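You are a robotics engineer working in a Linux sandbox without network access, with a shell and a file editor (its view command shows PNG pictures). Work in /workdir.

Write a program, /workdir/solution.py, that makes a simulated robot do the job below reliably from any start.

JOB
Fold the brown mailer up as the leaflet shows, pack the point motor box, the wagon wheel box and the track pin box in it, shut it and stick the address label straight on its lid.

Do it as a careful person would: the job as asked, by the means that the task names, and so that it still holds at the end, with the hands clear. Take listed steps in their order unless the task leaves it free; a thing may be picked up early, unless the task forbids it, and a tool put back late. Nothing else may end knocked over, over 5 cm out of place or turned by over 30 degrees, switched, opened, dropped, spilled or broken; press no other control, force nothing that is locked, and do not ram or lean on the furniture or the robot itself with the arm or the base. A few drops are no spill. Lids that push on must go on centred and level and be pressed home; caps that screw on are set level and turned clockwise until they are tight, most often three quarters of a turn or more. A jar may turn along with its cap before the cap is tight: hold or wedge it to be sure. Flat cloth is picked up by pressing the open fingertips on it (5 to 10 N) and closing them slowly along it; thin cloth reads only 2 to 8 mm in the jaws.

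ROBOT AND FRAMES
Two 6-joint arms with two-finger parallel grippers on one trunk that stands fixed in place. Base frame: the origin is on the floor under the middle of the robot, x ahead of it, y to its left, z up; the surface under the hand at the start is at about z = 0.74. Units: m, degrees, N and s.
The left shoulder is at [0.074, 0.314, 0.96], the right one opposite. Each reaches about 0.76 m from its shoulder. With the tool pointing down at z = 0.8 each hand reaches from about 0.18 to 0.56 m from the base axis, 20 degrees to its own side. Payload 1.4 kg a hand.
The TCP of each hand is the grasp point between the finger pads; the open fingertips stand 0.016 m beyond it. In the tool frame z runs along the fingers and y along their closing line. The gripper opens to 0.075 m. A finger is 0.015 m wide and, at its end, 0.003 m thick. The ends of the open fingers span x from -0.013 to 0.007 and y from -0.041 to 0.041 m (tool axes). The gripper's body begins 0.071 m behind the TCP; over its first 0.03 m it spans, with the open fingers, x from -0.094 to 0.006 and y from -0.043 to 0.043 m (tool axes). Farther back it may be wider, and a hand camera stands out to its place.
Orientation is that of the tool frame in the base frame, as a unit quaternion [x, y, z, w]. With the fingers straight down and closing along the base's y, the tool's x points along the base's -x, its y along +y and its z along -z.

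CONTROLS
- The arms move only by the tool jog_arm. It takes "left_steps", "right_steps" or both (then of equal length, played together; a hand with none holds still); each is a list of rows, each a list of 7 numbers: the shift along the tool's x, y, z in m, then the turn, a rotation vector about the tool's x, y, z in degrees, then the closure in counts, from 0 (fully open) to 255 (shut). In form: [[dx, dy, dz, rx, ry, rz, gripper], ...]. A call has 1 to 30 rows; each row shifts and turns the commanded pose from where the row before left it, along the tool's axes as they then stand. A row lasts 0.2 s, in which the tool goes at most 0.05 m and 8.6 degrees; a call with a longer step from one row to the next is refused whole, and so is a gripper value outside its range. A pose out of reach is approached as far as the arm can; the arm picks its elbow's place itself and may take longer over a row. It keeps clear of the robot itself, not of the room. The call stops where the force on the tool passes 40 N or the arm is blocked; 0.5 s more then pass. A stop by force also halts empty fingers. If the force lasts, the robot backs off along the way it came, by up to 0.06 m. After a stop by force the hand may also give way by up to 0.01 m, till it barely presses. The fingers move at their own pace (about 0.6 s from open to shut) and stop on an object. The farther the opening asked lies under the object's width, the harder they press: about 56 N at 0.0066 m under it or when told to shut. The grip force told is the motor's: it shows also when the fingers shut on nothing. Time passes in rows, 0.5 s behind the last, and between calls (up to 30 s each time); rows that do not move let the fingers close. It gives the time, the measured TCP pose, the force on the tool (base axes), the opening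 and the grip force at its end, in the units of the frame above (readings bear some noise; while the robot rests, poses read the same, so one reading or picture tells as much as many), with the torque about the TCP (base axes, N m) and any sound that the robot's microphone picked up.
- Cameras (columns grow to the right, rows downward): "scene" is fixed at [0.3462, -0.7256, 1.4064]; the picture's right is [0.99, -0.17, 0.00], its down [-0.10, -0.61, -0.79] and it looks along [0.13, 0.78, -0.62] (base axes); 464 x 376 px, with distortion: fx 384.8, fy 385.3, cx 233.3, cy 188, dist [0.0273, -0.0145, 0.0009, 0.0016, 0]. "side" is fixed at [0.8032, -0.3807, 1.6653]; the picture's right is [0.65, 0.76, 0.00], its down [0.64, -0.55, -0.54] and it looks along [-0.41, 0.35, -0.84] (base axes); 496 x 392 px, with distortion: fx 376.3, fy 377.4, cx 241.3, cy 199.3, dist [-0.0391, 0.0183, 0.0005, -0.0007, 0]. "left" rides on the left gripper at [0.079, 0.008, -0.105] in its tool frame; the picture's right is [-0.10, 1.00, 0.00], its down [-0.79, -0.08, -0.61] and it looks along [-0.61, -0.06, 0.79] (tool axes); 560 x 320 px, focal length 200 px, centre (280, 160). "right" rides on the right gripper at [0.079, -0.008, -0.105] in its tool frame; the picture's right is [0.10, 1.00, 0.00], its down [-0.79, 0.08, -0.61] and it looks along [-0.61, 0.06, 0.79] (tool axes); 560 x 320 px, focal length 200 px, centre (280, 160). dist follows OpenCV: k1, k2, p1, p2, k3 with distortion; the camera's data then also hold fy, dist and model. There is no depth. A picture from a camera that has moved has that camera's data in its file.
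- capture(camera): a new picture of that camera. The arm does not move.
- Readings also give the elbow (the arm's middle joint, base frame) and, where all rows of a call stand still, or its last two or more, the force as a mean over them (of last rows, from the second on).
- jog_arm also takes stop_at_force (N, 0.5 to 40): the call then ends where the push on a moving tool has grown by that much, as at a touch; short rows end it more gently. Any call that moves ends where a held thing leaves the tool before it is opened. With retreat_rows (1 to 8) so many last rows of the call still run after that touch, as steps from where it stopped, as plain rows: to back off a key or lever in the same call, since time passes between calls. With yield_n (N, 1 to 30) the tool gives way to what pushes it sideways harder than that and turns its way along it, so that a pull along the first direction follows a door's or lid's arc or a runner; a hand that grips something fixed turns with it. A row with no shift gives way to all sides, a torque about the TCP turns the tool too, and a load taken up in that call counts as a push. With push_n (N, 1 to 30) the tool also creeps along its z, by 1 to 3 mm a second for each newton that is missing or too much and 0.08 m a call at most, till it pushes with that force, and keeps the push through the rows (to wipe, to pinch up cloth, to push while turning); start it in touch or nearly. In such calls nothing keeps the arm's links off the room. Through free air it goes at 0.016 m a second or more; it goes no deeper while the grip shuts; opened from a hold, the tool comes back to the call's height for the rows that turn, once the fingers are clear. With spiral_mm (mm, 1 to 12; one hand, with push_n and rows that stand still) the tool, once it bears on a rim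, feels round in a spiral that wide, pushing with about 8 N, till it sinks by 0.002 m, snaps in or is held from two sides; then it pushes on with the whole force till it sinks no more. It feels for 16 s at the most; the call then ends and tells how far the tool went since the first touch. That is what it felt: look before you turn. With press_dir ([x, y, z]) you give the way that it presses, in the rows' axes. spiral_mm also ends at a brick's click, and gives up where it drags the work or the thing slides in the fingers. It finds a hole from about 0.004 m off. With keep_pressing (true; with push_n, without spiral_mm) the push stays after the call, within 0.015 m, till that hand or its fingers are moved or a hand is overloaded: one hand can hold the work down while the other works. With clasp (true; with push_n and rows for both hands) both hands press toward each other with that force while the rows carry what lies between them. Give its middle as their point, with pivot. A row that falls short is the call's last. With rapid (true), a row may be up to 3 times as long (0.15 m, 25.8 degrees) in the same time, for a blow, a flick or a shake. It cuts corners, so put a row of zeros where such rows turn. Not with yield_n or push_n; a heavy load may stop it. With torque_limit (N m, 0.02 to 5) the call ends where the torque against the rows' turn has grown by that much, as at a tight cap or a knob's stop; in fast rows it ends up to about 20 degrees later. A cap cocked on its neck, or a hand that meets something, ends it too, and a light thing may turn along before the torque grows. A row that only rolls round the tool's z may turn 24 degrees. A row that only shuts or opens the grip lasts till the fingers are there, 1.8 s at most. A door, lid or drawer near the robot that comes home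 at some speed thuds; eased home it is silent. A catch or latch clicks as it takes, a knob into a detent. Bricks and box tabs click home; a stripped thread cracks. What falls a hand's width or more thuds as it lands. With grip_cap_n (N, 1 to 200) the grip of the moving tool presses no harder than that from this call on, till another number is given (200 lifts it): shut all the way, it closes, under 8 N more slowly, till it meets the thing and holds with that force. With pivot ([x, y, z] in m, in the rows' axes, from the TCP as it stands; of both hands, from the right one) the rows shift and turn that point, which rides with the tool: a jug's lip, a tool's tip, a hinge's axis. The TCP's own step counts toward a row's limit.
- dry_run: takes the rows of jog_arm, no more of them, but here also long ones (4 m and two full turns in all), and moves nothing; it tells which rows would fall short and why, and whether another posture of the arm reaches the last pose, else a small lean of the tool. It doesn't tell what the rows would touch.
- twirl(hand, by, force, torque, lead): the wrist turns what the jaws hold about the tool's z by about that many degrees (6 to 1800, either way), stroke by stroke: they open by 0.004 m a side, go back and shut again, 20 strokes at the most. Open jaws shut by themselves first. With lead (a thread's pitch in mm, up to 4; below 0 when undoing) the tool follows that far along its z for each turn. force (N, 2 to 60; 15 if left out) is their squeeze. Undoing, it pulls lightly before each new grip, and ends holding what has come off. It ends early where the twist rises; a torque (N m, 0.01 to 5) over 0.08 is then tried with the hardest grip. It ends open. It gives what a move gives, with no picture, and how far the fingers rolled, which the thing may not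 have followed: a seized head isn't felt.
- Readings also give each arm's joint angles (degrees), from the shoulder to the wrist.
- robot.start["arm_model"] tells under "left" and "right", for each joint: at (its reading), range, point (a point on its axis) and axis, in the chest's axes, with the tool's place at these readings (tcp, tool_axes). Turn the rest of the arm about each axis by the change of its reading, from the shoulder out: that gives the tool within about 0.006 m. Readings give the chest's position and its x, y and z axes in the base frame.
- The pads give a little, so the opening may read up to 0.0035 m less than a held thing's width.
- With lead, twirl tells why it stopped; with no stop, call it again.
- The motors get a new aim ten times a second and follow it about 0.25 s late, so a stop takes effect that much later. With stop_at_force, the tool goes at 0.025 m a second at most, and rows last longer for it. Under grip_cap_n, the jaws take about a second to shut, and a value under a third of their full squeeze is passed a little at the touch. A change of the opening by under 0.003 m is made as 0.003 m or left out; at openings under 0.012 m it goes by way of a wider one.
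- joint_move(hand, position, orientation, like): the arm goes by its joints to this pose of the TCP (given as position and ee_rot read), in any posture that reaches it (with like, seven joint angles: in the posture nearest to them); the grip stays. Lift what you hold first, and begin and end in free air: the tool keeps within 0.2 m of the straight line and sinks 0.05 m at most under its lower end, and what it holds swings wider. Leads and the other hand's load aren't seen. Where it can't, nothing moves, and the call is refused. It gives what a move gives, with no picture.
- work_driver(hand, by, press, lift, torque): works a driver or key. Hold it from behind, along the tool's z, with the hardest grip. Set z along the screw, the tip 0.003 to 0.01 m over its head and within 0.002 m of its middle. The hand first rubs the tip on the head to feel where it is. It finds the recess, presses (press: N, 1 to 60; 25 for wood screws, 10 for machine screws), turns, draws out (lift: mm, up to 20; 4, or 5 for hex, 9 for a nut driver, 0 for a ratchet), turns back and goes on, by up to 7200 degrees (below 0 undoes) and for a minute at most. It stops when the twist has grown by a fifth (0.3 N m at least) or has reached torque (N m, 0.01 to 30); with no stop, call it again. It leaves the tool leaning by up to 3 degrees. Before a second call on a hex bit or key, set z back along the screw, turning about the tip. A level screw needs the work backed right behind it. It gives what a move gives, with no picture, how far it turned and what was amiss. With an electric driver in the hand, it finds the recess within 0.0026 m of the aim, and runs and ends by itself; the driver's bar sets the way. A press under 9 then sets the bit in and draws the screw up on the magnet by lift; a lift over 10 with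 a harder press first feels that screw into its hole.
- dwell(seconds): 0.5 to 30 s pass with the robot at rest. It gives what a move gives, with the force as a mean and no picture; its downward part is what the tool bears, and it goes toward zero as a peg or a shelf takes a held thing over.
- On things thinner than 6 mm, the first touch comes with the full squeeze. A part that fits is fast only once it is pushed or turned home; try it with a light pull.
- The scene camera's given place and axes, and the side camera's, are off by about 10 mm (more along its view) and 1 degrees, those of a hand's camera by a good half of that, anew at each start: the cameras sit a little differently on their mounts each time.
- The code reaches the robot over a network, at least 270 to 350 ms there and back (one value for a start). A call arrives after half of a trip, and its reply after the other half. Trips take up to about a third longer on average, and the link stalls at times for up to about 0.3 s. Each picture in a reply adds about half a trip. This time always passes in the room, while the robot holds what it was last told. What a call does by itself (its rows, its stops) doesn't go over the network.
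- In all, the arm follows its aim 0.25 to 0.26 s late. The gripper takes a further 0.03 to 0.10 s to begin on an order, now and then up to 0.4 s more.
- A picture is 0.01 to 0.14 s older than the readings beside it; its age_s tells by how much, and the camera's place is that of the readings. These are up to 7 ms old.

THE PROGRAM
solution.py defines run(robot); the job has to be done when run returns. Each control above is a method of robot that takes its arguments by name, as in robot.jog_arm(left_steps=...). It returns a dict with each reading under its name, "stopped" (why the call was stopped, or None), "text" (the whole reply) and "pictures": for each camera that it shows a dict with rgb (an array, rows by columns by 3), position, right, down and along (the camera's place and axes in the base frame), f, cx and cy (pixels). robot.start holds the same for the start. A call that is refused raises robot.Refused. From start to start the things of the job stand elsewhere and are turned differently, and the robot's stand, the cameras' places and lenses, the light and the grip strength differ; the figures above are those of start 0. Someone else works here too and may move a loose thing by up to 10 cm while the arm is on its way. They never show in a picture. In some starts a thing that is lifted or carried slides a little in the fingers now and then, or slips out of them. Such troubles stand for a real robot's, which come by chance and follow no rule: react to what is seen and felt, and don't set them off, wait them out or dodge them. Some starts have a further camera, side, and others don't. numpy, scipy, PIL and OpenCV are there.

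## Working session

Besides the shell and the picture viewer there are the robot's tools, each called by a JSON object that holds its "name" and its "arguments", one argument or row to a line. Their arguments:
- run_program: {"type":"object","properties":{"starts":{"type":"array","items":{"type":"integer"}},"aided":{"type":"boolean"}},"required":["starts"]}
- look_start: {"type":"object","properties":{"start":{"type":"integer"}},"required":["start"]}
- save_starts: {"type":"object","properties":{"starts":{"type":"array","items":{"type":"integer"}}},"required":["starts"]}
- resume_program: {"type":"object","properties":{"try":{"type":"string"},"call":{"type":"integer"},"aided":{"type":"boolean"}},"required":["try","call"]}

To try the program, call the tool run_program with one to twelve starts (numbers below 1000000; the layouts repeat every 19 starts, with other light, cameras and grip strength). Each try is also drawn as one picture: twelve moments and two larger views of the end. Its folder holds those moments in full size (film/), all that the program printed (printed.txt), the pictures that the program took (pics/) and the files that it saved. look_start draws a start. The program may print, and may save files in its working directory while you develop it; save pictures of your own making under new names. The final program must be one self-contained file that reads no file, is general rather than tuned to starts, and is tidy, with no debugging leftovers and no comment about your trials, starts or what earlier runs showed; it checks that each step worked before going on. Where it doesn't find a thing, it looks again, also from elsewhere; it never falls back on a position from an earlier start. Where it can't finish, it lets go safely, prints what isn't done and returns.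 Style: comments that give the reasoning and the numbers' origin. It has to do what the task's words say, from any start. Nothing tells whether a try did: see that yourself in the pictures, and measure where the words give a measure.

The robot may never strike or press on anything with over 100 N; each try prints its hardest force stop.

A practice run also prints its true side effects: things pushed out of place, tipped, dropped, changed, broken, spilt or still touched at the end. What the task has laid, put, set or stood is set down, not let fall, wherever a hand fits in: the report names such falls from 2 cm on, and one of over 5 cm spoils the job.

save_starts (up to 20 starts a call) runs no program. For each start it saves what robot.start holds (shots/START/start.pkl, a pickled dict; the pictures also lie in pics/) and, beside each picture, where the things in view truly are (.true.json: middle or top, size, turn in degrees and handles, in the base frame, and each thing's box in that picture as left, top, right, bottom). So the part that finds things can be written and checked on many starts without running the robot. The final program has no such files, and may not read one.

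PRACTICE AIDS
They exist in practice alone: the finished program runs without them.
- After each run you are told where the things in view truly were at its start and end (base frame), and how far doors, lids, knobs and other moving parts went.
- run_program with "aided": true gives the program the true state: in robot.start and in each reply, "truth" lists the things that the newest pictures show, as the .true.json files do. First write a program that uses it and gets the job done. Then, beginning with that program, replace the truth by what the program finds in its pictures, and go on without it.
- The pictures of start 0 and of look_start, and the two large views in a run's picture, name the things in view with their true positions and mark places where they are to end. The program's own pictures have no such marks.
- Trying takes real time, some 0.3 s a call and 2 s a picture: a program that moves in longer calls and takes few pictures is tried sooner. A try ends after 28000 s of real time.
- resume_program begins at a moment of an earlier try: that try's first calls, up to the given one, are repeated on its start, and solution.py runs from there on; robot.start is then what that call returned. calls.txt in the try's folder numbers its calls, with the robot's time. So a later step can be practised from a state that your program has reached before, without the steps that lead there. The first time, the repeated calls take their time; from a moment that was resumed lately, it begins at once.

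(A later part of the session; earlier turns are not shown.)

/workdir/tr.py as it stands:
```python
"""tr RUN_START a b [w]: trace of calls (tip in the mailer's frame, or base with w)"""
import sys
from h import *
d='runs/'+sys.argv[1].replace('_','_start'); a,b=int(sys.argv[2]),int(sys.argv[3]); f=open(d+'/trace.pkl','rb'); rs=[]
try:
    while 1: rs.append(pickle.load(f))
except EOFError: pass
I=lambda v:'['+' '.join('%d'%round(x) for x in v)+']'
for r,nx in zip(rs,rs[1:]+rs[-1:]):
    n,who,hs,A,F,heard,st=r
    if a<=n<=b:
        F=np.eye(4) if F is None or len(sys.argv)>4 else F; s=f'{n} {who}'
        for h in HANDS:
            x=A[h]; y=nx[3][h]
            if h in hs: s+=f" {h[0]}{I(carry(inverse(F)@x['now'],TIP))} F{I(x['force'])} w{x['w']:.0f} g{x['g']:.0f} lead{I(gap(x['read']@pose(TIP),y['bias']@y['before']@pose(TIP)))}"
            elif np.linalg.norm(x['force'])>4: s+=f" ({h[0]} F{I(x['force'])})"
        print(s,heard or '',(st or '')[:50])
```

```bash
cd /workdir && ./lg 109_109 back last 60; python3 tr.py 109_109 335 400 | cut -c1-220
```

```text
CHECK back 279 511s cpu22 [435 -20] 0
[296] nip 2v 0.92/361 moved[2.9 -1.7 0.2] e[-0 0 -0] front=11/11
[319] check 2v 0.86/347 moved[3.6 -2.6 2.3] e[2 1 -0] front=46/47
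[338] fold 1v 0.64/75 e[-1 0 -0] front=150/142 LFear=0/-10 RFear=0/-10
[348] check 4v 0.82/824 moved[3.2 0.5 0.2] e[2 2 -0] front=86/87 LFear=-19/-20 RFear=-8/-20
[356] approach 1v 0.85/148 e[2 3 -0] RFear=-8/-20
[367] fold 2v 0.75/298 moved[0.5 -3.1 0 ] e[2 -0 -0] LFear=-19/-32 RFear=-8/-32
[377] check 4v 0.84/817 e[2 2 -0] front=93/94 LFear=-36/-37 RFear=-38/-37
CHECK front 377 707s cpu35 [446 -23] 4
[378] take_front 1v 0.82/236 e[1 -0 -0] 
[381] approach 1v 0.63/134 moved[2.9 -0 -0.2] e[3 3 0] TILT5 
[393] check 4v 0.81/1025 moved[-29.2 -2.4 -0 ] e[-7 2 -0] TILT33 front=93/85
[394] take_front 1v 0.79/267 e[-9 1 0] TILT33 front=93/85
[399] approach LOST {'back': 32, 'front': 102, 'Linner': 8, 'Louter': 22, 'Ltop': 9}
 !! moving the mailer: the mailer is not to be seen in the shape expected
[406] check LOST {'Louter': 6}
 !! moving the mailer: the mailer is not to be seen in the shape expected
[410] check LOST {'Louter': 6}
 !! moving the mailer: the mailer is not to be seen in the shape expected
[414] check LOST {'Louter': 6}
 !! moving the mailer: the mailer is not to be seen in the shape expected
 last):
lib.Defeat: moving the mailer

335 settle:386 skim:373 (l F[-1 3 22]) r[-99 25 47] F[0 1 0] w30 g0 lead[0 3 0 0 0 0]  
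336 fold:155 stand_up:183 (l F[-2 3 22]) r[-88 26 47] F[-1 -1 1] w30 g0 lead[1 2 0 0 0 0]  
337 fold:156 stand_up:183 (l F[-2 2 21]) r[3 24 36] F[-4 -8 18] w30 g2 lead[13 -4 -15 -3 -4 0]  
339 fold:161 stand_up:183 (l F[-1 2 21]) r[7 25 30] F[-4 -8 24] w31 g3 lead[19 -8 -21 -4 -6 0]  
340 fold:161 stand_up:183 (l F[-1 2 21]) r[9 24 27] F[-5 -8 25] w31 g4 lead[22 -12 -24 -6 -7 0]  
341 fold:161 stand_up:183 (l F[-2 2 22]) r[11 24 25] F[-4 -6 24] w31 g4 lead[23 -16 -26 -7 -8 0]  
342 fold:162 stand_up:183 (l F[-1 2 22]) r[-62 21 61] F[0 0 -1] w30 g0 lead[0 2 1 0 0 -1]  
343 fold:164 stand_up:183 (l F[-1 2 22]) r[-67 22 101] F[1 0 -1] w30 g0 lead[0 1 1 0 0 0]  
344 lift:244 fold:165 l[36 113 28] F[0 1 -1] w0 g41 lead[0 -1 2 0 0 0]  
349 travel:133 travel:129 r[-278 -503 210] F[0 0 -1] w30 g0 lead[-1 3 0 0 0 0]  
350 travel:133 approach:168 l[39 111 18] F[-2 2 0] w0 g41 lead[1 -1 -2 0 0 0]  
352 approach:175 hold:229 l[40 111 18] F[0 0 1] w0 g41 lead[1 -1 -2 0 0 0]  
353 settle:386 approach:176 l[40 110 16] F[0 0 -1] w0 g41 lead[0 -1 -2 0 0 0]  
354 touch:356 press:239 l[33 115 1] F[-2 2 24] w0 g41 lead[-7 8 -16 3 2 0]  
355 travel:133 approach:168 (l F[-2 2 24]) r[-62 17 79] F[0 0 1] w30 g0 lead[0 3 -2 0 0 0]  
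357 approach:175 fold:153 (l F[-1 3 23]) r[-62 17 78] F[0 0 1] w30 g0 lead[0 3 -1 0 0 0]  
358 settle:386 approach:176 (l F[-1 2 24]) r[-63 21 77] F[-1 0 -1] w30 g0 lead[1 2 0 0 0 0]  
359 settle:386 approach:176 (l F[-2 3 23]) r[-62 21 77] F[0 -1 0] w30 g0 lead[0 1 0 0 0 0]  
360 skim:372 fold:154 (l F[-2 3 23]) r[-59 20 65] F[-1 0 1] w30 g0 lead[1 2 0 0 0 0]  
361 settle:386 skim:373 (l F[-3 2 23]) r[-57 21 65] F[0 0 1] w30 g0 lead[1 1 0 0 0 0]  
362 settle:386 skim:373 (l F[-2 2 24]) r[-59 20 64] F[1 0 0] w30 g0 lead[1 2 1 0 0 0]  
363 settle:386 skim:373 (l F[-2 3 24]) r[-58 20 65] F[0 0 0] w30 g0 lead[1 2 1 0 0 0]  
364 fold:155 stand_up:183 (l F[-2 3 24]) r[-46 20 67] F[-3 -1 0] w30 g1 lead[1 1 -1 0 0 0]  
365 fold:156 stand_up:183 (l F[-2 3 23]) r[7 22 33] F[-4 -6 18] w30 g1 lead[11 -2 -14 -2 -4 0]  
368 fold:161 stand_up:183 (l F[-1 3 24]) r[10 25 26] F[-4 -8 23] w31 g2 lead[16 -7 -19 -4 -5 0]  
369 fold:161 stand_up:183 (l F[-2 4 24]) r[13 24 21] F[-4 -4 19] w30 g2 lead[17 -10 -20 -5 -6 0]  
370 fold:161 stand_up:183 (l F[-2 2 23]) r[15 22 19] F[-4 -2 17] w31 g3 lead[16 -12 -19 -5 -5 0]  
371 fold:162 stand_up:183 (l F[-2 4 23]) r[-59 20 64] F[0 0 -1] w30 g0 lead[1 2 1 0 0 0]  
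372 fold:164 stand_up:183 (l F[-2 4 24]) r[-64 20 104] F[-1 -1 -1] w30 g0 lead[1 1 0 0 0 0]  
373 lift:244 fold:165 l[39 112 29] F[2 -1 0] w0 g41 lead[-1 -1 1 0 0 0]  
379 travel:133 travel:129 r[-277 -499 208] F[0 0 -1] w30 g0 lead[0 1 2 0 0 0]  
380 travel:133 approach:168 l[-52 23 96] F[-3 2 -1] w48 g0 lead[-1 1 -2 0 0 0]  
382 approach:175 take_front:321 l[-52 24 95] F[3 -1 0] w48 g0 lead[-1 0 0 0 0 0]  
383 take_front:322 drag:332 l[-53 24 52] F[1 0 0] w48 g0 lead[-2 0 -2 0 0 0]  
384 grasp:389 pinch:393 l[-55 25 49] F[0 0 0] w2 g53 lead[0 -1 0 0 0 0]  
385 carry_along:343 drag:333 l[-53 25 52] F[0 0 0] w2 g53 lead[-1 -1 0 0 0 0]  
386 settle:386 carry_along:344 l[-55 25 52] F[0 0 0] w2 g53 lead[-1 -2 1 0 0 0]  
387 carry_along:345 drag:333 l[-54 25 52] F[1 0 0] w2 g53 lead[-2 -2 -2 0 0 0]  
388 grasp:389 release:251 l[-55 24 51] F[0 1 0] w36 g0 lead[-1 -1 -1 0 0 1]  
389 release:252 drag:334 l[-54 24 93] F[-2 1 0] w36 g0 lead[0 -1 1 0 0 0]  
395 travel:133 approach:168 l[26 142 53] F[2 2 4] w2 g53 lead[-6 -2 -2 0 1 1]  
400 let_go:263 insist:284 l[27 143 53] F[-1 0 0] w16 g0 lead[-1 -1 0 0 0 0]  
```

```bash
cd /workdir && cat src/h_sides.py
```

```text
# ---------------------------------------------------------------- the double side walls

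def side_angles(hand, outer, roll):
    """A side wall with its outer leaf at `outer`, and its two upper creases bent by `roll` in all."""
    return {hand + " outer": outer, hand + " top": roll / 2, hand + " inner": roll / 2}


def on_leaf(hand, angles, x, r, z=0.0):
    """A point of a side wall's inner leaf, r from its crease and z over its underside, in the mailer's frame."""
    return carry(unfold(angles)[hand + " inner"], (x, SIDE[hand] * (HALF_Y + WALL + STRIP + r), z))


def scoop_key(hand, point, depth=0.0):
    """The hand, 30 mm open and leaning outward, with its outer pad so deep under a point of the mailer's frame."""
    k = SIDE[hand]
    return fork(point, -32 * k, 0, 0, TIP + (0, 15 * k, -depth))


def lift_side(job, hand, x=-15):
    """Scoop the inner leaf up, pinch it and stand the whole wall up once, so that a finger will get behind it.

    The other hand heels the mailer over meanwhile, which lifts the leaf's edge some 35 mm off the table.
    """
    rig, k, holder = job.rig, SIDE[hand], job.arms[other_hand(hand)]
    edge, upright = on_leaf(hand, job.angles, x, INNER), holder.true(holder.aim_q)
    heel = np.interp(edge[2], (0, 35), (6.5, 0))

    def beside(out, up=0):
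        return job.frame @ scoop_key(hand, (x, edge[1] + k * out, max(edge[2] - 10, 8) + up))

    def scooped(outer, roll, depth):
        return job.frame @ scoop_key(hand, on_leaf(hand, side_angles(hand, outer, roll), x, INNER), depth)

    def held(outer, roll, pitch=24):
        point = on_leaf(hand, side_angles(hand, outer, roll), x, INNER - 20, CARD / 2)
        return job.frame @ fork(point, -k * (90 - outer - roll), pitch)

    job.approach(hand, lambda: beside(12, 8), 30)
    rig.go(holder.name, about(carry(job.frame, (0, -k * HALF_Y, 0)), job.frame[:3, 0], k * heel) @ upright, speed=40, slack=15)
    rig.go(hand, beside(6), beside(-7), *([scooped(5, 16, 12)] if edge[2] < 30 else []), speed=50)
    rig.go(holder.name, upright, speed=40, slack=15)
    rig.go(hand, scooped(8, 34, 14), held(10, 48, 0), speed=50)
    rig.pinch(hand, 0.8, 6)
    rig.go(hand, held(20, 42, 5), held(40, 30, 12), held(60, 24), held(75, 20), held(90, 16), speed=70, slack=30, may_stop=True)
    rig.go(hand, held(75, 18), held(60, 20), held(48, 22), speed=80)
    job.expect(side_angles(hand, 42, 21))
    job.release(hand, 25, 35)
    job.see(hand, {hand + " outer": (0, 60), hand + " top": (0, 30)}, least=2)


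# The inner fingertip's way as it rolls a side wall in: the outer leaf's angle, the roll, the hand's
# lean outward, and how far from its crease the inner leaf is pushed.
ROLL = ((27, 14, 48, 30), (45, 20, 50, 26), (65, 22, 50, 26), (85, 25, 50, 30), (90, 30, 50, 45), (90, 35, 48, 58),
        (90, 55, 38, 62), (90, 75, 26, 64), (90, 95, 16, 65), (90, 115, 12, 66), (90, 135, 8, 66), (90, 150, 4, 66),
        (90, 165, 0, 64), (90, 173, 0, 61), (90, 180, 0, 59))


def roll_key(hand, outer, roll, lean, r):
    """Pose and opening; toward the end the outer finger backs the outer leaf, so that the jaws' forces cancel."""
    k = SIDE[hand]
    point = on_leaf(hand, side_angles(hand, outer, roll), -13, r, -1 if roll > 60 else -3)
    opening = min(OPEN, (95.5 - k * point[1]) / cosd(lean)) if roll > 80 else np.interp(outer, (27, 65), (45, OPEN))
    return fork(point, -k * lean, 25, 0, TIP - (0, k * opening / 2, 0)), opening


def sprung_key(hand, outer):
    """For a wall that has sprung half open: the outer finger lies along the outer leaf, the inner one reaches over the other."""
    k = SIDE[hand]
    point = carry(unfold({hand + " outer": outer})[hand + " outer"], (-13, k * (HALF_Y + 64), -1))
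    return fork(point, -k * (90 - outer), 25, 0, TIP + (0, 32 * k, 0)), 64


def roll_side(job, hand):
    rig, outer = job.rig, job.angles[hand + " outer"]

    def key(way, out=0):
        return job.frame @ pose((0, SIDE[hand] * out, 0)) @ way[0], way[1]

    ways = [roll_key(hand, *step) for step in ROLL]
    if job.angles[hand + " top"] > 38:
        ways[:9] = [sprung_key(hand, a) for a in np.linspace(outer - 8, 90, 5)]
        job.approach(hand, lambda: withdrawn(key(ways[0], 6)[0], 25), ways[0][1])
    else:
        job.approach(hand, lambda: key(ways[0], 25)[0], ways[0][1])
    rig.go(hand, *map(key, ways[:-5]), speed=60)
    job.expect(side_angles(hand, 90, 115))
    rig.go(hand, *map(key, ways[-5:-3]), speed=50)
    rig.go(hand, *map(key, ways[-3:]), speed=20)
    rig.grasp(hand, 7, may_stop=True)
    job.expect(side_angles(hand, 90, 180))
    rig.grasp(hand, 16, may_stop=True)


def wall_key(job, hand, z=40, x=-13, pitch=25, on=TIP):
    """Astride a finished side wall."""
    return job.frame @ fork((x, SIDE[hand] * 89.9, z), 0, pitch, 0, on)


def grip_wall(job, hand):
    job.approach(hand, lambda: wall_key(job, hand, 95), 24)
    job.rig.go(hand, wall_key(job, hand))
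    job.rig.settle(hand)
    job.rig.pinch(hand, 5, 13)
    job.busy.add(hand)


def leave_wall(job, hand):
    job.rig.grasp(hand, 20, may_stop=True)
    job.rig.go(hand, wall_key(job, hand, 100), slack=20)
    job.busy.discard(hand)


def move_tray(job, goal):
    grip_wall(job, "left")
    carry_along(job, "left", lambda: wall_key(job, "left"), goal)
    leave_wall(job, "left")


def hold_back_up(job):
    """Hold the back wall upright to within a degree or so: leaning in, it would bar the inner leaves' way."""
    goal = side_station(job, "left", -10)
    astray, flat = goal is not job.frame, on_leaf("left", job.angles, 0, 0)[2] < 12
    # With its ears in, the blank tips back unless the left hand holds it: by the flat side wall, or by the front wall.
    if astray or not flat:
        grip = take_front(job, "left", goal, 45, (40,))
        if astray:
            carry_along(job, "left", lambda: job.frame @ grip, goal)
    elif "left" not in job.busy:
        job.hold("left", [(0, 130), (-15, 150)], 10, [ear_key(job, job.angles["back"], 0), ear_key(job, 90, 49)], [{}, {"back": 90}])
    key, angle = stroke(job, 91, (110, 28), (49, 46, 52, 55, 43))
    (job.release if job.arms["left"].opening > 0.8 else job.lift)("left")
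    for _ in range(3):
        job.see(ranges={"back": (70, 97)}, least=2, doubt=0.8)
        if abs(job.angles["back"] - 89.7) < 1:
            break
        angle += np.clip(89.7 - job.angles["back"], -8, 8)
        job.rig.go("right", raised(key(angle), -1), speed=30, slack=15)
    if abs(job.angles["back"] - 89.7) > 3:
        raise Trouble("the back wall does not stand upright")


def seat_wall(job, hand, home):
    """Press a side wall down with the palm until `home` says that its tabs are in the floor; that takes 20 to 30 N.

    Only a hard squeeze brings the inner leaf over its slots, and only a light one lets it slide down; so the two take turns.
    """
    rig, arm = job.rig, job.arms[hand]

    def key(z):
        return wall_key(job, hand, z, 22, 40, TIP + (3, 0, 16))

    rig.go(hand, key(16), speed=50)
    rig.settle(hand, 3)
    rig.grasp(hand, 0, grip_cap_n=8)
    rig.go(hand, key(4), speed=30)
    rig.bear(hand, 12)
    for force, squeeze in ((0, 35), (22, 12), (22, 5), (30, 45), (30, 12), (33, 4), (33, 0)):
        for _ in range(6):
            if not home() and np.linalg.norm(arm.force) < force:
                rig.go(hand, raised(arm.true(arm.aim_q), -1.2), speed=25, slack=15, may_stop=True)
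        if squeeze and not home():
            rig.grasp(hand, 0, grip_cap_n=squeeze, may_stop=True)
    job.expect(side_angles(hand, 90, 180))
    rig.go(hand, (key(12), 12), (key(14), 24), may_stop=True, grip_cap_n=200)
    rig.go(hand, (key(25), 30), key(90), may_stop=True)


def fold_side(job, hand, steady):
    """Roll a side wall in over the ears; `steady` has the other hand take its hold."""
    rig, (outer, top, _) = job.rig, side_angles(hand, 0, 0)
    heard, presses, mishaps = rig.clicks, [], []

    def home():
        return rig.clicks >= heard + 2      # each of the two tabs clicks

    def work():
        if job.angles[outer] < 28:
            lift_side(job, hand)
        if job.angles[outer] > 84:
            job.approach(hand, lambda: wall_key(job, hand, 95), 24)
        elif job.angles[outer] >= 28:
            roll_side(job, hand)
        if job.angles[outer] > 84:
            seat_wall(job, hand, home)
            presses.append(home())

    def act():
        if other_hand(hand) not in job.busy:
            steady()
        try:
            work()
        except Trouble as trouble:      # the other hand's hold is worth keeping
            mishaps.append(trouble)
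            if len(mishaps) % 3 == 0:
                raise
            print(f"rolling the {hand} side wall in: {trouble}")
            job.let_go(hand)

    def check():
        """A wall whose tabs have missed their slots springs half open; one that stays through three presses counts as home."""
        held, rolled = "right" in job.busy or hand == "right" or home(), job.angles[top] > 50
        if not held and job.angles["back"] > 50:
            job.expect({"back": 39})
        if rolled and not home():
            job.expect(side_angles(hand, 52, 112))
        job.see(hand, {**({} if held else {"back": (28, 94)}), **({outer: (36, 94)} if rolled else {outer: (0, 70), top: (0, 60)})}, least=2)
        if job.angles[outer] > 84:
            job.expect(side_angles(hand, 90, 180))
        return job.angles[outer] > 84 and (home() or len(presses) > 2)

    job.insist(f"rolling the {hand} side wall in", act, check, 7)


def side_station(job, hand, y):
    """Close to the robot, where a hand can lean outward, and with room beside the wall for it."""
    k = SIDE[hand]
    hands = [(scoop_key(hand, (-15, 256 * k, 8)), 30), (pose((0, 25 * k, 0)) @ roll_key(hand, *ROLL[0])[0], 45)]
    return job.station((365, y, 0), (14, 40, 5), [{"back": 90}], hands)


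def fold_sides(job):
    def hold_left():
        grip_wall(job, "left")
        if "right" in job.busy:
            job.release("right")
        job.park("right")
        carry_along(job, "left", lambda: wall_key(job, "left"), side_station(job, "right", 10))

    fold_side(job, "left", lambda: hold_back_up(job))
    B_MARK(job, "left")
    fold_side(job, "right", hold_left)
    if "left" in job.busy:
        leave_wall(job, "left")
    B_MARK(job, "tray")
```

```bash
cd /workdir && cat src/e_room.py && sed -n 150,406p src/b_arm.py
```

```text
# ---------------------------------------------------------------- keeping clear

# The stand that carries the arms, measured in the fixed cameras' pictures; it overhangs the table.
# The robot refuses poses that come within about 12 mm of it.
STAND = Solid([block((-100, 170), (-430, 430), (850, 880))], 25)


class Posture:
    """An arm at given joint readings, with what is needed to measure its room."""

    def __init__(self, arm, q=None, opening=None):
        self.q = arm.aim_q if q is None else q
        self.tool, self.read = arm.true(self.q), arm.chain(self.q)[0]
        self.solids = hand_solids(int(round(arm.grip if opening is None else opening)))
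        self.balls, self.radii = arm.links(self.q)
        self.load = arm.load

    def as_read(self):
        """The robot guards itself by its readings, not by where it truly is."""
        twin = copy(self)
        twin.tool = self.read
        return twin

    def from_body(self, solid, T, first=0):
        """Room between a solid and all of the arm but its fingers."""
        links = solid.distance(carry(inverse(T), self.balls[first:])) - self.radii[first:]
        return min(links.min(), clearance(self.solids[1], self.tool, solid, T))

    def from_fingers(self, solid, T):
        room = clearance(self.solids[0], self.tool, solid, T)
        return min(room, clearance(self.load[0], self.tool @ self.load[1], solid, T)) if self.load else room

    def from_arm(self, other):
        links = np.linalg.norm(self.balls[:, None] - other.balls, axis=2) - self.radii[:, None] - other.radii
        mine = [min(self.from_body(s, other.tool), self.from_fingers(s, other.tool)) for s in other.solids]
        theirs = [(s.distance(carry(inverse(self.tool), other.balls)) - other.radii).min() for s in self.solids]
        return min(links.min(), *mine, *theirs)

    def room(self, things, other=None):
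        """Room to everything, by name; a name that starts with "fingers" is the fingers' room."""
        guarded, lowest = self.as_read(), [carry(self.tool, s.points)[:, 2].min() for s in self.solids]
        out = {"fingers table": lowest[0] - TABLE, "table": min(lowest[1], (self.balls[:, 2] - self.radii).min()) - TABLE,
               "stand": min(guarded.from_body(STAND, np.eye(4), 8), guarded.from_fingers(STAND, np.eye(4))) - 12}
        for name, (solid, T) in things.items():
            out[name], out["fingers " + name] = self.from_body(solid, T), self.from_fingers(solid, T)
        if other:
            out["other arm"] = min(self.from_arm(other), guarded.from_arm(other.as_read()))
        return out


def other_hand(hand):
    return HANDS[hand == "left"]


def panels_of(mailer):
    return {name: (SLABS[name], T) for name, T in zip(PANELS, mailer.panels)}


def route(arm, goal, opening, things, other, guard, keep):
    """Joint readings that lead from where the arm is to the goal's and `keep` so far from all things, or None.

    The stops on offer lie up, back, aside and ahead of both ends, on the arm's own side, and at random
    near those. The shortest way over them is tried, and a leg that is not free is struck out.
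    """
    def room(q):
        wide = max(opening, arm.grip) if far(q, arm.aim_q) < 25 else opening     # the jaws take some rows to close
        return np.array(list(Posture(arm, q, wide).room(things, other).values()))

    def far(a, b):
        return abs(a - b) @ [1, 1, 0.8, 0.4, 0.3, 0.2]      # about 8 mm of the hand's way a unit

    ends = [(q, room(q)) for q in (arm.aim_q, goal)]
    # The robot guards itself against its stand and its other arm, so there the margin only has to spare a refusal.
    margin = np.array([{"stand": guard, "other arm": keep / 2 + guard}.get(n, keep) for n in Posture(arm).room(things, other)])

    def fits(q):
        """Near its ends a route may be as tight as they are; from there the margin grows."""
        return (room(q) >= np.min([margin] + [np.minimum(r, r / 2) - 2 + 0.5 * far(q, end) for end, r in ends], axis=0)).all()

    @cache
    def free(i, k):
        count = int(np.ceil(max(far(stops[i], stops[k]) / 2.5, 1)))
        return all(fits(stops[i] + (stops[k] - stops[i]) * n / count) for n in sorted(range(1, count), key=lambda n: -(n & -n)))

    def offers():
        """More and more stops: none, then the likely ones, then random ones."""
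        yield []
        poses = [pose(distance * unit(way)) @ arm.true(q) for q, _ in ends for distance in (45, 130)
                 for way in (UP, -arm.true(q)[:3, 2], (-1, arm.side, 1), (0, arm.side, 0.2), (1, 0, 1))]
        yield ([arm.solve(T, ends[i // 10][0])[0] for i, T in enumerate(poses)]
               + [arm.reach(tool((x, y * arm.side, 940), (20, 0)))[0] for x, y in ((320, 240), (340, 400), (480, 420))])
        for _ in range(4):
            yield [np.clip(stops[i] + dice.normal(0, [10, 10, 12, 18, 18, 30]), *arm.ranges(arm.true(goal)))
                   for i in dice.integers(len(stops), size=25)]

    stops, dice = [arm.aim_q, goal], np.random.default_rng(0)
    for offer in offers():
        stops += filter(fits, offer)
        cost = (far(np.array(stops)[:, None], np.array(stops)) + 5) ** 2    # short legs are likelier to be free
        while (before := dijkstra(cost, indices=1, return_predecessors=True)[1])[0] > 0:
            way = [0]
            while way[-1] != 1:
                way.append(before[way[-1]])
            blocked = next((leg for leg in zip(way, way[1:]) if not free(*sorted(leg))), None)
            if not blocked:
                for i in range(len(way) - 2, 0, -1):
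                    if free(*sorted((way[i - 1], way[i + 1]))):
                        del way[i]
                return [stops[i] for i in way[1:]]
            cost[blocked] = cost[blocked[::-1]] = 0
    return None
        return np.maximum(self.limits[:, 0] + 1.5, [-180, -90, elbow, -90, 0, -180]), self.limits[:, 1] - (1.5, 1.5, 1.5, 5, 1.5, 1.5)

    def reach(self, target):
        """Like solve, from a seed that faces the target."""
        way = target[:2, 3] - self.points[0, :2]
        first = -self.side * np.degrees(np.arctan2(way[1], way[0]))
        return min((self.solve(target, [first, 40, 70, 55, 90, roll]) for roll in (-60, 60)), key=lambda r: r[1])

    def pressing(self, target, force, on=TIP):
        """The command under which the tool stands at the target and presses there with this force (N)."""
        q = self.solve(target, self.aim_q)[0]
        T, axes, at = self.chain(q)
        torque = cross(axes, (carry(T, on) - at) / 1000) @ force
        return target @ inverse(T) @ self.chain(q + GIVE * torque)[0]

    def links(self, q):
        """The links from the shoulder to the wrist as a string of balls: their middles and radii."""
        T, _, at = self.chain(q)
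        ends = [*at[1:5], carry(T, (-44, 0, -167))]
        return (np.vstack([np.linspace(a, b, n) for a, b, n in zip(ends, ends[1:], (8, 9, 3, 3))]),
                np.repeat([45, 48, 38, 36], (8, 9, 3, 3)))

    def shape(self, q=None, opening=None):
        """The whole arm as convex pieces in the base frame."""
        q = self.q if q is None else q
        T, _, at = self.chain(q)
        true = self.true(q)
        parts = [carry(true, p) for p in hand_parts(self.opening if opening is None else opening)]
        ball = np.r_[np.eye(3), -np.eye(3), block((-.58, .58), (-.58, .58), (-.58, .58))]
        wrist = carry(T, (-44, 0, -167))
        for a, b, radius in ((at[0], at[1], 55), (at[1], at[2], 50), (at[2], at[3], 62), (at[3], at[4], 48), (at[4], wrist, 48)):
            parts.append(np.r_[a + radius * ball, b + radius * ball] + true[:3, 3] - T[:3, 3])
        return parts


def tool(point, lean=(0, 0), facing=0.0, on=TIP):
    """Tool pose with its point `on` at `point`.

    The fingers hang down with the camera behind them, are turned by `facing` about the vertical,
    and then leant so that they point toward the level vector `lean` by as many degrees as it is long.
    """
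    R = turn((lean[1], -lean[0], 0)) @ turn((0, 0, facing)) @ np.diag([-1.0, 1.0, -1.0])
    return pose(np.asarray(point, float) - R @ np.asarray(on, float), R)


def fork(point, roll=0.0, pitch=0.0, facing=0.0, on=TIP):
    """Like tool, but pitched forward within the jaws' plane, then rolled to the left, then turned."""
    R = turn((0, 0, facing)) @ turn((roll, 0, 0)) @ turn((0, -pitch, 0)) @ np.diag([-1.0, 1.0, -1.0])
    return pose(np.asarray(point, float) - R @ np.asarray(on, float), R)


def astride(point, along, camera):
    """Tool pose with the fingertips at `point`, the fingers `along` and the camera on that side of them."""
    z = unit(along)
    y = unit(cross(z, np.asarray(camera, float)))
    R = np.array([cross(y, z), y, z]).T
    return pose(np.asarray(point, float) - R @ TIP, R)


def raised(T, height):
    return pose((0, 0, height)) @ T


def withdrawn(T, distance):
    return T @ pose((0, 0, -distance))


def shortfall(note):
    """By how many mm a move has fallen short, from the robot's note on it."""
    return 1000 * max(map(float, re.findall(r"short by ([\d.]+) m", note)), default=1)


class Rig:
    """Moves the hands through true poses and takes pictures."""

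    def __init__(self, robot):
        self.robot = robot
        self.arms = {h: Arm(h, robot.start) for h in HANDS}
        self.fixed = {c: np.zeros(6) for c in ("scene", "side") if c in robot.start["pictures"]}
        self.reply, self.greys = robot.start, {}
        self.clicks = 0

    def note(self, reply):
        self.reply = reply
        self.clicks += str(reply.get("heard")).count("click")
        for arm in self.arms.values():
            arm.take(reply)
        return reply

    def look(self, camera):
        view = View(self.robot.capture(camera=camera)["pictures"][camera])
        view.name = camera
        if camera in self.arms:
            arm = self.arms[camera]
            view.hand, view.q, view.opening = camera, arm.q, arm.opening
            view.rest = inverse(arm.chain(arm.q)[0]) @ view.told @ inverse(arm.lens)    # what the joint readings round off
            view.pose = arm.true(arm.q) @ view.rest @ arm.mount()
        else:
            view.pose = view.told @ shift(self.fixed[camera])
        for arm in self.arms.values():
            for part in arm.shape()[:8 if arm.name == camera else None]:
                cover(view, part)
        cover(view, STAND.pieces[0])
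        view.hidden = cv2.dilate(view.hidden, np.ones((7, 7), np.uint8))
        if camera not in self.greys:
            self.greys[camera] = view.table_grey()
        view.balance(self.greys[camera])
        return view

    def play(self, paths, may_stop=False, **options):
        """Run paths of (joint readings, opening), one entry a row; returns why it stopped, if it did and may."""
        count = max(map(len, paths.values()))
        paths = {hand: path + path[-1:] * (count - len(path)) for hand, path in paths.items()}
        holding = any(arm.grip < arm.opening - 1 and arm.opening > 1 for arm in map(self.arms.get, paths))
        rows = {}
        for hand, path in paths.items():
            arm = self.arms[hand]
            poses = [arm.command] + [arm.chain(q)[0] for q, _ in path[:30]]
            steps = [inverse(a) @ b for a, b in zip(poses, poses[1:])]
            rows[hand + "_steps"] = [[*map(float, step[:3, 3] / 1000), *map(float, turn_of(step)),
                                      int(round(255 * (1 - np.clip(opening / OPEN, 0, 1))))] for step, (_, opening) in zip(steps, path)]
        reply = self.note(self.robot.jog_arm(**rows, **options))
        short = None if reply["stopped"] else next((f"{k}: {reply[k]}" for k in reply if "out of reach" in k), None)
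        stopped = reply["stopped"] or short
        row = re.search(r"row (\d+)", stopped or "")    # the call ends with a row that is stopped or falls short
        done = min(int(row[1]) if row else 30, count)
        for hand, path in paths.items():
            arm = self.arms[hand]
            before = path[done - 2][0] if done > 1 else arm.aim_q
            arm.aim_q, arm.grip = path[done - 1]
            if short and short.startswith(hand):
                step = np.linalg.norm(gap(arm.chain(before)[0], arm.chain(arm.aim_q)[0])[:3])
                arm.aim_q = arm.aim_q + (before - arm.aim_q) * min(shortfall(short) / max(step, 0.1), 1)
            arm.command = arm.chain(arm.aim_q)[0]
            if reply["stopped"]:
                arm.command, arm.aim_q, arm.bias = arm.read, arm.q, np.eye(4)
        if short and ("at its end" in short or shortfall(short) < 9):
            stopped = None      # the plans stay within the joints' ranges, so this is a matter of some mm
        if stopped and "left the tool" in stopped and not holding:
            done, stopped = done - 1, None      # a false alarm: card that has brushed both pads counts as held
        if stopped and not may_stop:
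            raise Trouble(f"the move was stopped: {stopped}")
        if stopped or done == count:
            return stopped
        rest = {hand: self.thin(self.arms[hand], path[done:done + 1]) + path[done + 1:] for hand, path in paths.items()}
        return self.play(rest, may_stop, **options)

    def plan(self, hand, keys, speed=120.0, spin=36.0, on=TIP, slack=6.0):
        """Rows that lead the point `on` in straight lines through the keys: poses or (pose, opening)."""
        arm = self.arms[hand]
        q, opening, at = arm.aim_q, arm.grip, arm.true(arm.aim_q) @ pose(on)
        path = []
        for key in keys:
            target, wanted = key if isinstance(key, tuple) else (key, opening)
            target = target @ pose(on)
            d = gap(at, target)
            count = int(np.ceil(max(np.linalg.norm(d[:3]) / min(speed, 200), np.linalg.norm(d[3:]) / spin, 0.01) * 5 - 0.01))
            for i in range(1, count + 1):
                q, miss = arm.solve(between(at, target, i / count) @ pose(-on), q)
                path.append((q, opening + (wanted - opening) * i / count))
            if miss > slack:
                raise Trouble(f"the {hand} hand cannot reach {np.round(target[:3, 3])}, by {miss:.0f} mm")
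            at, opening = target, wanted
        return self.thin(arm, path)

    @staticmethod
    def thin(arm, path):
        """Split rows that exceed the allowed 50 mm or 8.6 degrees, or swing a joint faster than it follows."""
        out, at, q0 = [], arm.command, arm.aim_q
        for q, opening in path:
            for count in range(max(int(np.ceil((abs(q - q0) / (12, 12, 12, 9, 9, 12)).max())), 1), 200):
                steps = [q0 + (q - q0) * i / count for i in range(1, count + 1)]
                poses = [at] + [arm.chain(step)[0] for step in steps]
                gaps = np.array([gap(a, b) for a, b in zip(poses, poses[1:])]).reshape(-1, 2, 3)
                if (np.linalg.norm(gaps, axis=2) < (48, 8.3)).all():
                    break
            out += [(step, opening) for step in steps]
            at, q0 = poses[-1], q
        return out

    def go(self, hand, *keys, speed=120.0, on=TIP, slack=6.0, **options):
        return self.play({hand: self.plan(hand, keys, speed, on=on, slack=slack)}, **options)

    def both(self, keys, speed, slack=6.0):
        """Move both hands through their keys so that they begin and end together."""
        paths = {hand: self.plan(hand, mine, speed, slack=slack) for hand, mine in keys.items()}
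        count = max(map(len, paths.values()))
        return self.play({hand: [path[i * len(path) // count] for i in range(count)] for hand, path in paths.items()})

    def wait(self, seconds):
        self.note(self.robot.dwell(seconds=seconds))

    def bear(self, hand, force):
        """Lower or raise the command until the hand bears down with this force; it takes about 3 N a mm."""
        arm = self.arms[hand]
        for attempt in range(8):
            miss = force - arm.force[2]
            B_LOG("      bear", 10 * (attempt < 3), force, arm.force, arm.now()[2, 3])
            if abs(miss) < (1 + 0.12 * force) * max(1, attempt / 3):
                return
            self.go(hand, raised(arm.true(arm.aim_q), -np.clip(miss / 3, -4, 4)), speed=25, slack=15)
        raise Trouble(f"the {hand} hand feels nothing to bear on")

    def touch(self, hand, target, on=TIP, force=6.0):
        """Set the point `on` down where the target has it touch, and take the height felt for the true one."""
        arm = self.arms[hand]
        self.go(hand, arm.pressing(target, -force * UP, on), speed=25, on=on, slack=15, may_stop=True)
        self.bear(hand, force)
        error = carry(target, on)[2] - carry(arm.now(), on)[2]
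        arm.trim = raised(arm.trim, error)
        q = arm.solve(arm.pressing(arm.now(), -arm.force[2] * UP, on), arm.q)[0]
        arm.recount(arm.chain(q)[0], q)
        return error

    def skim(self, hand, target):
        """Go to a pose close over the table, whose height the fingertips feel first."""
        tips = block((-2, 8), np.outer((-0.5, 0.5), self.arms[hand].grip + np.array([0, 4])).ravel(), [16])
        lowest = min(tips, key=lambda tip: carry(target, tip)[2])
        height = carry(target, lowest)[2] - TABLE
        if height < 7:
            self.go(hand, raised(target, 4 - height), speed=50)
            self.touch(hand, raised(target, -height), lowest, 4)
        self.go(hand, raised(target, max(0.8 - height, 0)), speed=50)
        self.settle(hand)

    def settle(self, hand, within=0.8, tries=3):
        """In free air, take out what the joints' friction has left between command and reading."""
        arm = self.arms[hand]
        wanted, q = arm.chain(arm.aim_q)[0], arm.aim_q
        for _ in range(tries):
            miss = gap(arm.read @ pose(TIP), wanted @ pose(TIP))
            if np.linalg.norm(miss[:3]) < within and np.linalg.norm(miss[3:]) < 1:
                break
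            if np.linalg.norm(arm.force) > 5:      # it is in touch after all, and would only press harder
                break
            arm.recount(arm.read, arm.q)
            self.play({hand: self.thin(arm, [(q, arm.grip)])})

    def grasp(self, hand, opening, **options):
        return self.play({hand: [(self.arms[hand].aim_q, opening)]}, **options)

    def pinch(self, hand, least, most, **options):
        """Shut the jaws and check by their opening that they hold what they should."""
        self.grasp(hand, 0, **options)
        if not least <= self.arms[hand].opening <= most:
            raise Trouble(f"the {hand} hand has shut to {self.arms[hand].opening:.0f} mm, not on what it should hold")


def cover(view, part):
    """Mark the pixels that a convex piece covers; what lies behind the lens is cut off first."""
    depth = view.depth(part) - 5
    ahead, behind = part[depth > 0], part[depth <= 0]
    if len(ahead):
        t = (depth[depth > 0][:, None] / (depth[depth > 0][:, None] - depth[depth <= 0][None]))[..., None]
        cut = (ahead[:, None] + t * (behind[None] - ahead[:, None])).reshape(-1, 3)
        uv = np.clip(view.pixels(np.r_[ahead, cut]), -2e4, 2e4)
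        cv2.fillConvexPoly(view.hidden, cv2.convexHull(np.round(uv).astype(np.int32)), 1)
```

```bash
cd /workdir && ./lg 109_109 ears back 60; ./lg 109_108 twisted last 70 | cut -c1-200
```

```text
CHECK ears 163 301s cpu15 [320 -14] 5
[177] check 2v 0.86/345 e[0 0 1] back=26/26
[206] check 1v 0.91/189 e[2 -1 0] 
[209] approach 1v 0.74/133 e[-1 -1 0] back=24/24
[222] check 2v 0.82/305 e[0 -1 -0] back=39/38
[255] check 1v 0.89/150 e[2 -0 -0] 
 bear 0 5 [-2.1 -1 5 ] 758.1
[279] check 1v 0.96/195 moved[2.9 0.6 -0.2] e[2 -0 0] 
CHECK back 279 511s cpu22 [435 -20] 0
CHECK twisted 464 910s cpu43 [369 -8] -1
[466] approach 1v 0.81/130 e[-3 -0 0] back=34/34
[479] hold_back_up 2v 0.74/452 e[-3 -0 0] back=87/90
[482] hold_back_up 2v 0.69/414 e[-2 -1 -0] back=91/92
[485] hold_back_up 2v 0.71/432 e[-2 -1 0] back=89/92
[504] lift_side 3v 0.72/644 moved[-2.5 -2.5 3.4] e[-3 -1 0] TILT2 Louter=34 Ltop=7/9 RBear=89/94
[506] approach 1v 0.78/155 e[-2 -3 -0] RBear=89/94
 STOP 511 stopped in row 6 (left hand): the held thing left the tool; the commanded pose is now the measured one
 NOTE 534 left hand out of reach, approa row 1 (row 1: the arm would meet the other arm; short by 0.004 m and 0.0 degrees
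[537] check 2v 0.64/323 moved[7.6 5.8 -5.4] e[-3 -1 1] Louter=45/52 Ltop=56/34 Linner=56/70
[540] approach 2v 0.61/376 e[-2 -1 1] Louter=45/51 Ltop=56/34 Linner=56/70
 STOP 546 stopped in row 4 (left hand): the force on the tool passed its limit at 46 N (the readings are from after the 
 !! rolling the left side wall in: the move was stopped: stopped in row 4 (left hand): the force on the tool passed its limit at 46 N (the r
[551] check 2v 0.65/359 moved[-3.2 -6 1.3] e[-2 -1 -0] Louter=49
[553] approach 1v 0.63/152 e[-2 -2 -0] Ltop=56/5 Linner=56/71
 STOP 559 stopped in row 4 (left hand): the force on the tool passed its limit at 41 N (the readings are from after the 
 !! rolling the left side wall in: the move was stopped: stopped in row 4 (left hand): the force on the tool passed its limit at 41 N (the r
 bias 9 left [-2 3 -9 1 1 -0] [1 -2 -2]
[564] check 2v 0.66/349 moved[-0.8 -4.3 0.7] e[-3 -1 1] Louter=52
[566] approach 1v 0.68/167 e[-4 -1 0] Ltop=56/4 Linner=56/72
 STOP 570 stopped in row 4 (left hand): the force on the tool passed its limit at 44 N (the readings are from after the 
 !! rolling the left side wall in: the move was stopped: stopped in row 4 (left hand): the force on the tool passed its limit at 44 N (the r
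 bias 9 right [2 -11 0 -1 -1 -4] [0 1 -0]
[580] check 4v 0.72/1085 moved[-1 -21.3 2.5] e[-15 1 -0] TILT41 back=46 Louter=49/51 Ltop=56/4 Linner=56/72
[581] take_front 1v 0.76/357 e[-16 2 -0] TILT41 Ltop=56/4 Linner=56/72
[583] approach 1v 0.91/194 e[-16 -0 -0] TILT41 back=46/41
 touch right 5.2 [0 -0 9]
[593] approach 2v 0.72/318 e[-2 -1 1] Louter=49/56 Ltop=56/17 Linner=56/98
[605] approach 1v 0.61/111 e[-2 -1 -0] back=42/41 Louter=49/44 Ltop=56/9 Linner=56/73
[616] hold_back_up 2v 0.66/401 e[-2 -0 -0] back=88/90 Louter=49/43 Ltop=56/8 Linner=56/71
[619] hold_back_up 2v 0.69/397 e[-2 0 0] back=90/92 Louter=49/43 Ltop=56/8 Linner=56/71
[624] approach 4v 0.58/560 e[-2 -1 -0] Louter=49/-0 Ltop=56/3 Linner=56/61
[668] check 4v 0.65/485 moved[6.5 0.6 -3.5] e[-3 1 0] Louter=93
[672] approach 3v 0.61/480 e[-2 -0 0] Louter=90/12
[711] check 4v 0.65/467 moved[4.3 2.8 -3.4] e[-3 1 -0] Louter=93 RBear=89/83
CHECK left 711 1528s cpu65 [379 -7] -7
[715] approach 3v 0.62/473 e[-2 0 0] Louter=90/12 RBear=89/84
 !! rolling the right side wall in: the left hand has shut to 2 mm, not on what it should hold
[734] check LOST {'front': 84, 'Louter': 14, 'Ltop': 2, 'Linner': 58}
 !! rolling the right side wall in: the mailer is not to be seen in the shape expected
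[738] check LOST {'front': 84, 'Louter': 14, 'Ltop': 2, 'Linner': 58}
 !! rolling the right side wall in: the mailer is not to be seen in the shape expected
[742] check LOST {'front': 84, 'Louter': 14, 'Ltop': 2, 'Linner': 58}
 !! rolling the right side wall in: the mailer is not to be seen in the shape expected
[746] check LOST {'front': 84, 'Louter': 14, 'Ltop': 2, 'Linner': 58}
 !! rolling the right side wall in: the mailer is not to be seen in the shape expected
[750] check LOST {'front': 84, 'Louter': 14, 'Ltop': 2, 'Linner': 58}
 !! rolling the right side wall in: the mailer is not to be seen in the shape expected
[754] check LOST {'front': 84, 'Louter': 14, 'Ltop': 2, 'Linner': 58}
 !! rolling the right side wall in: the mailer is not to be seen in the shape expected
[758] check LOST {'front': 84, 'Louter': 14, 'Ltop': 2, 'Linner': 58}
 !! rolling the right side wall in: the mailer is not to be seen in the shape expected
lib.Defeat: rolling the right side wall in
```

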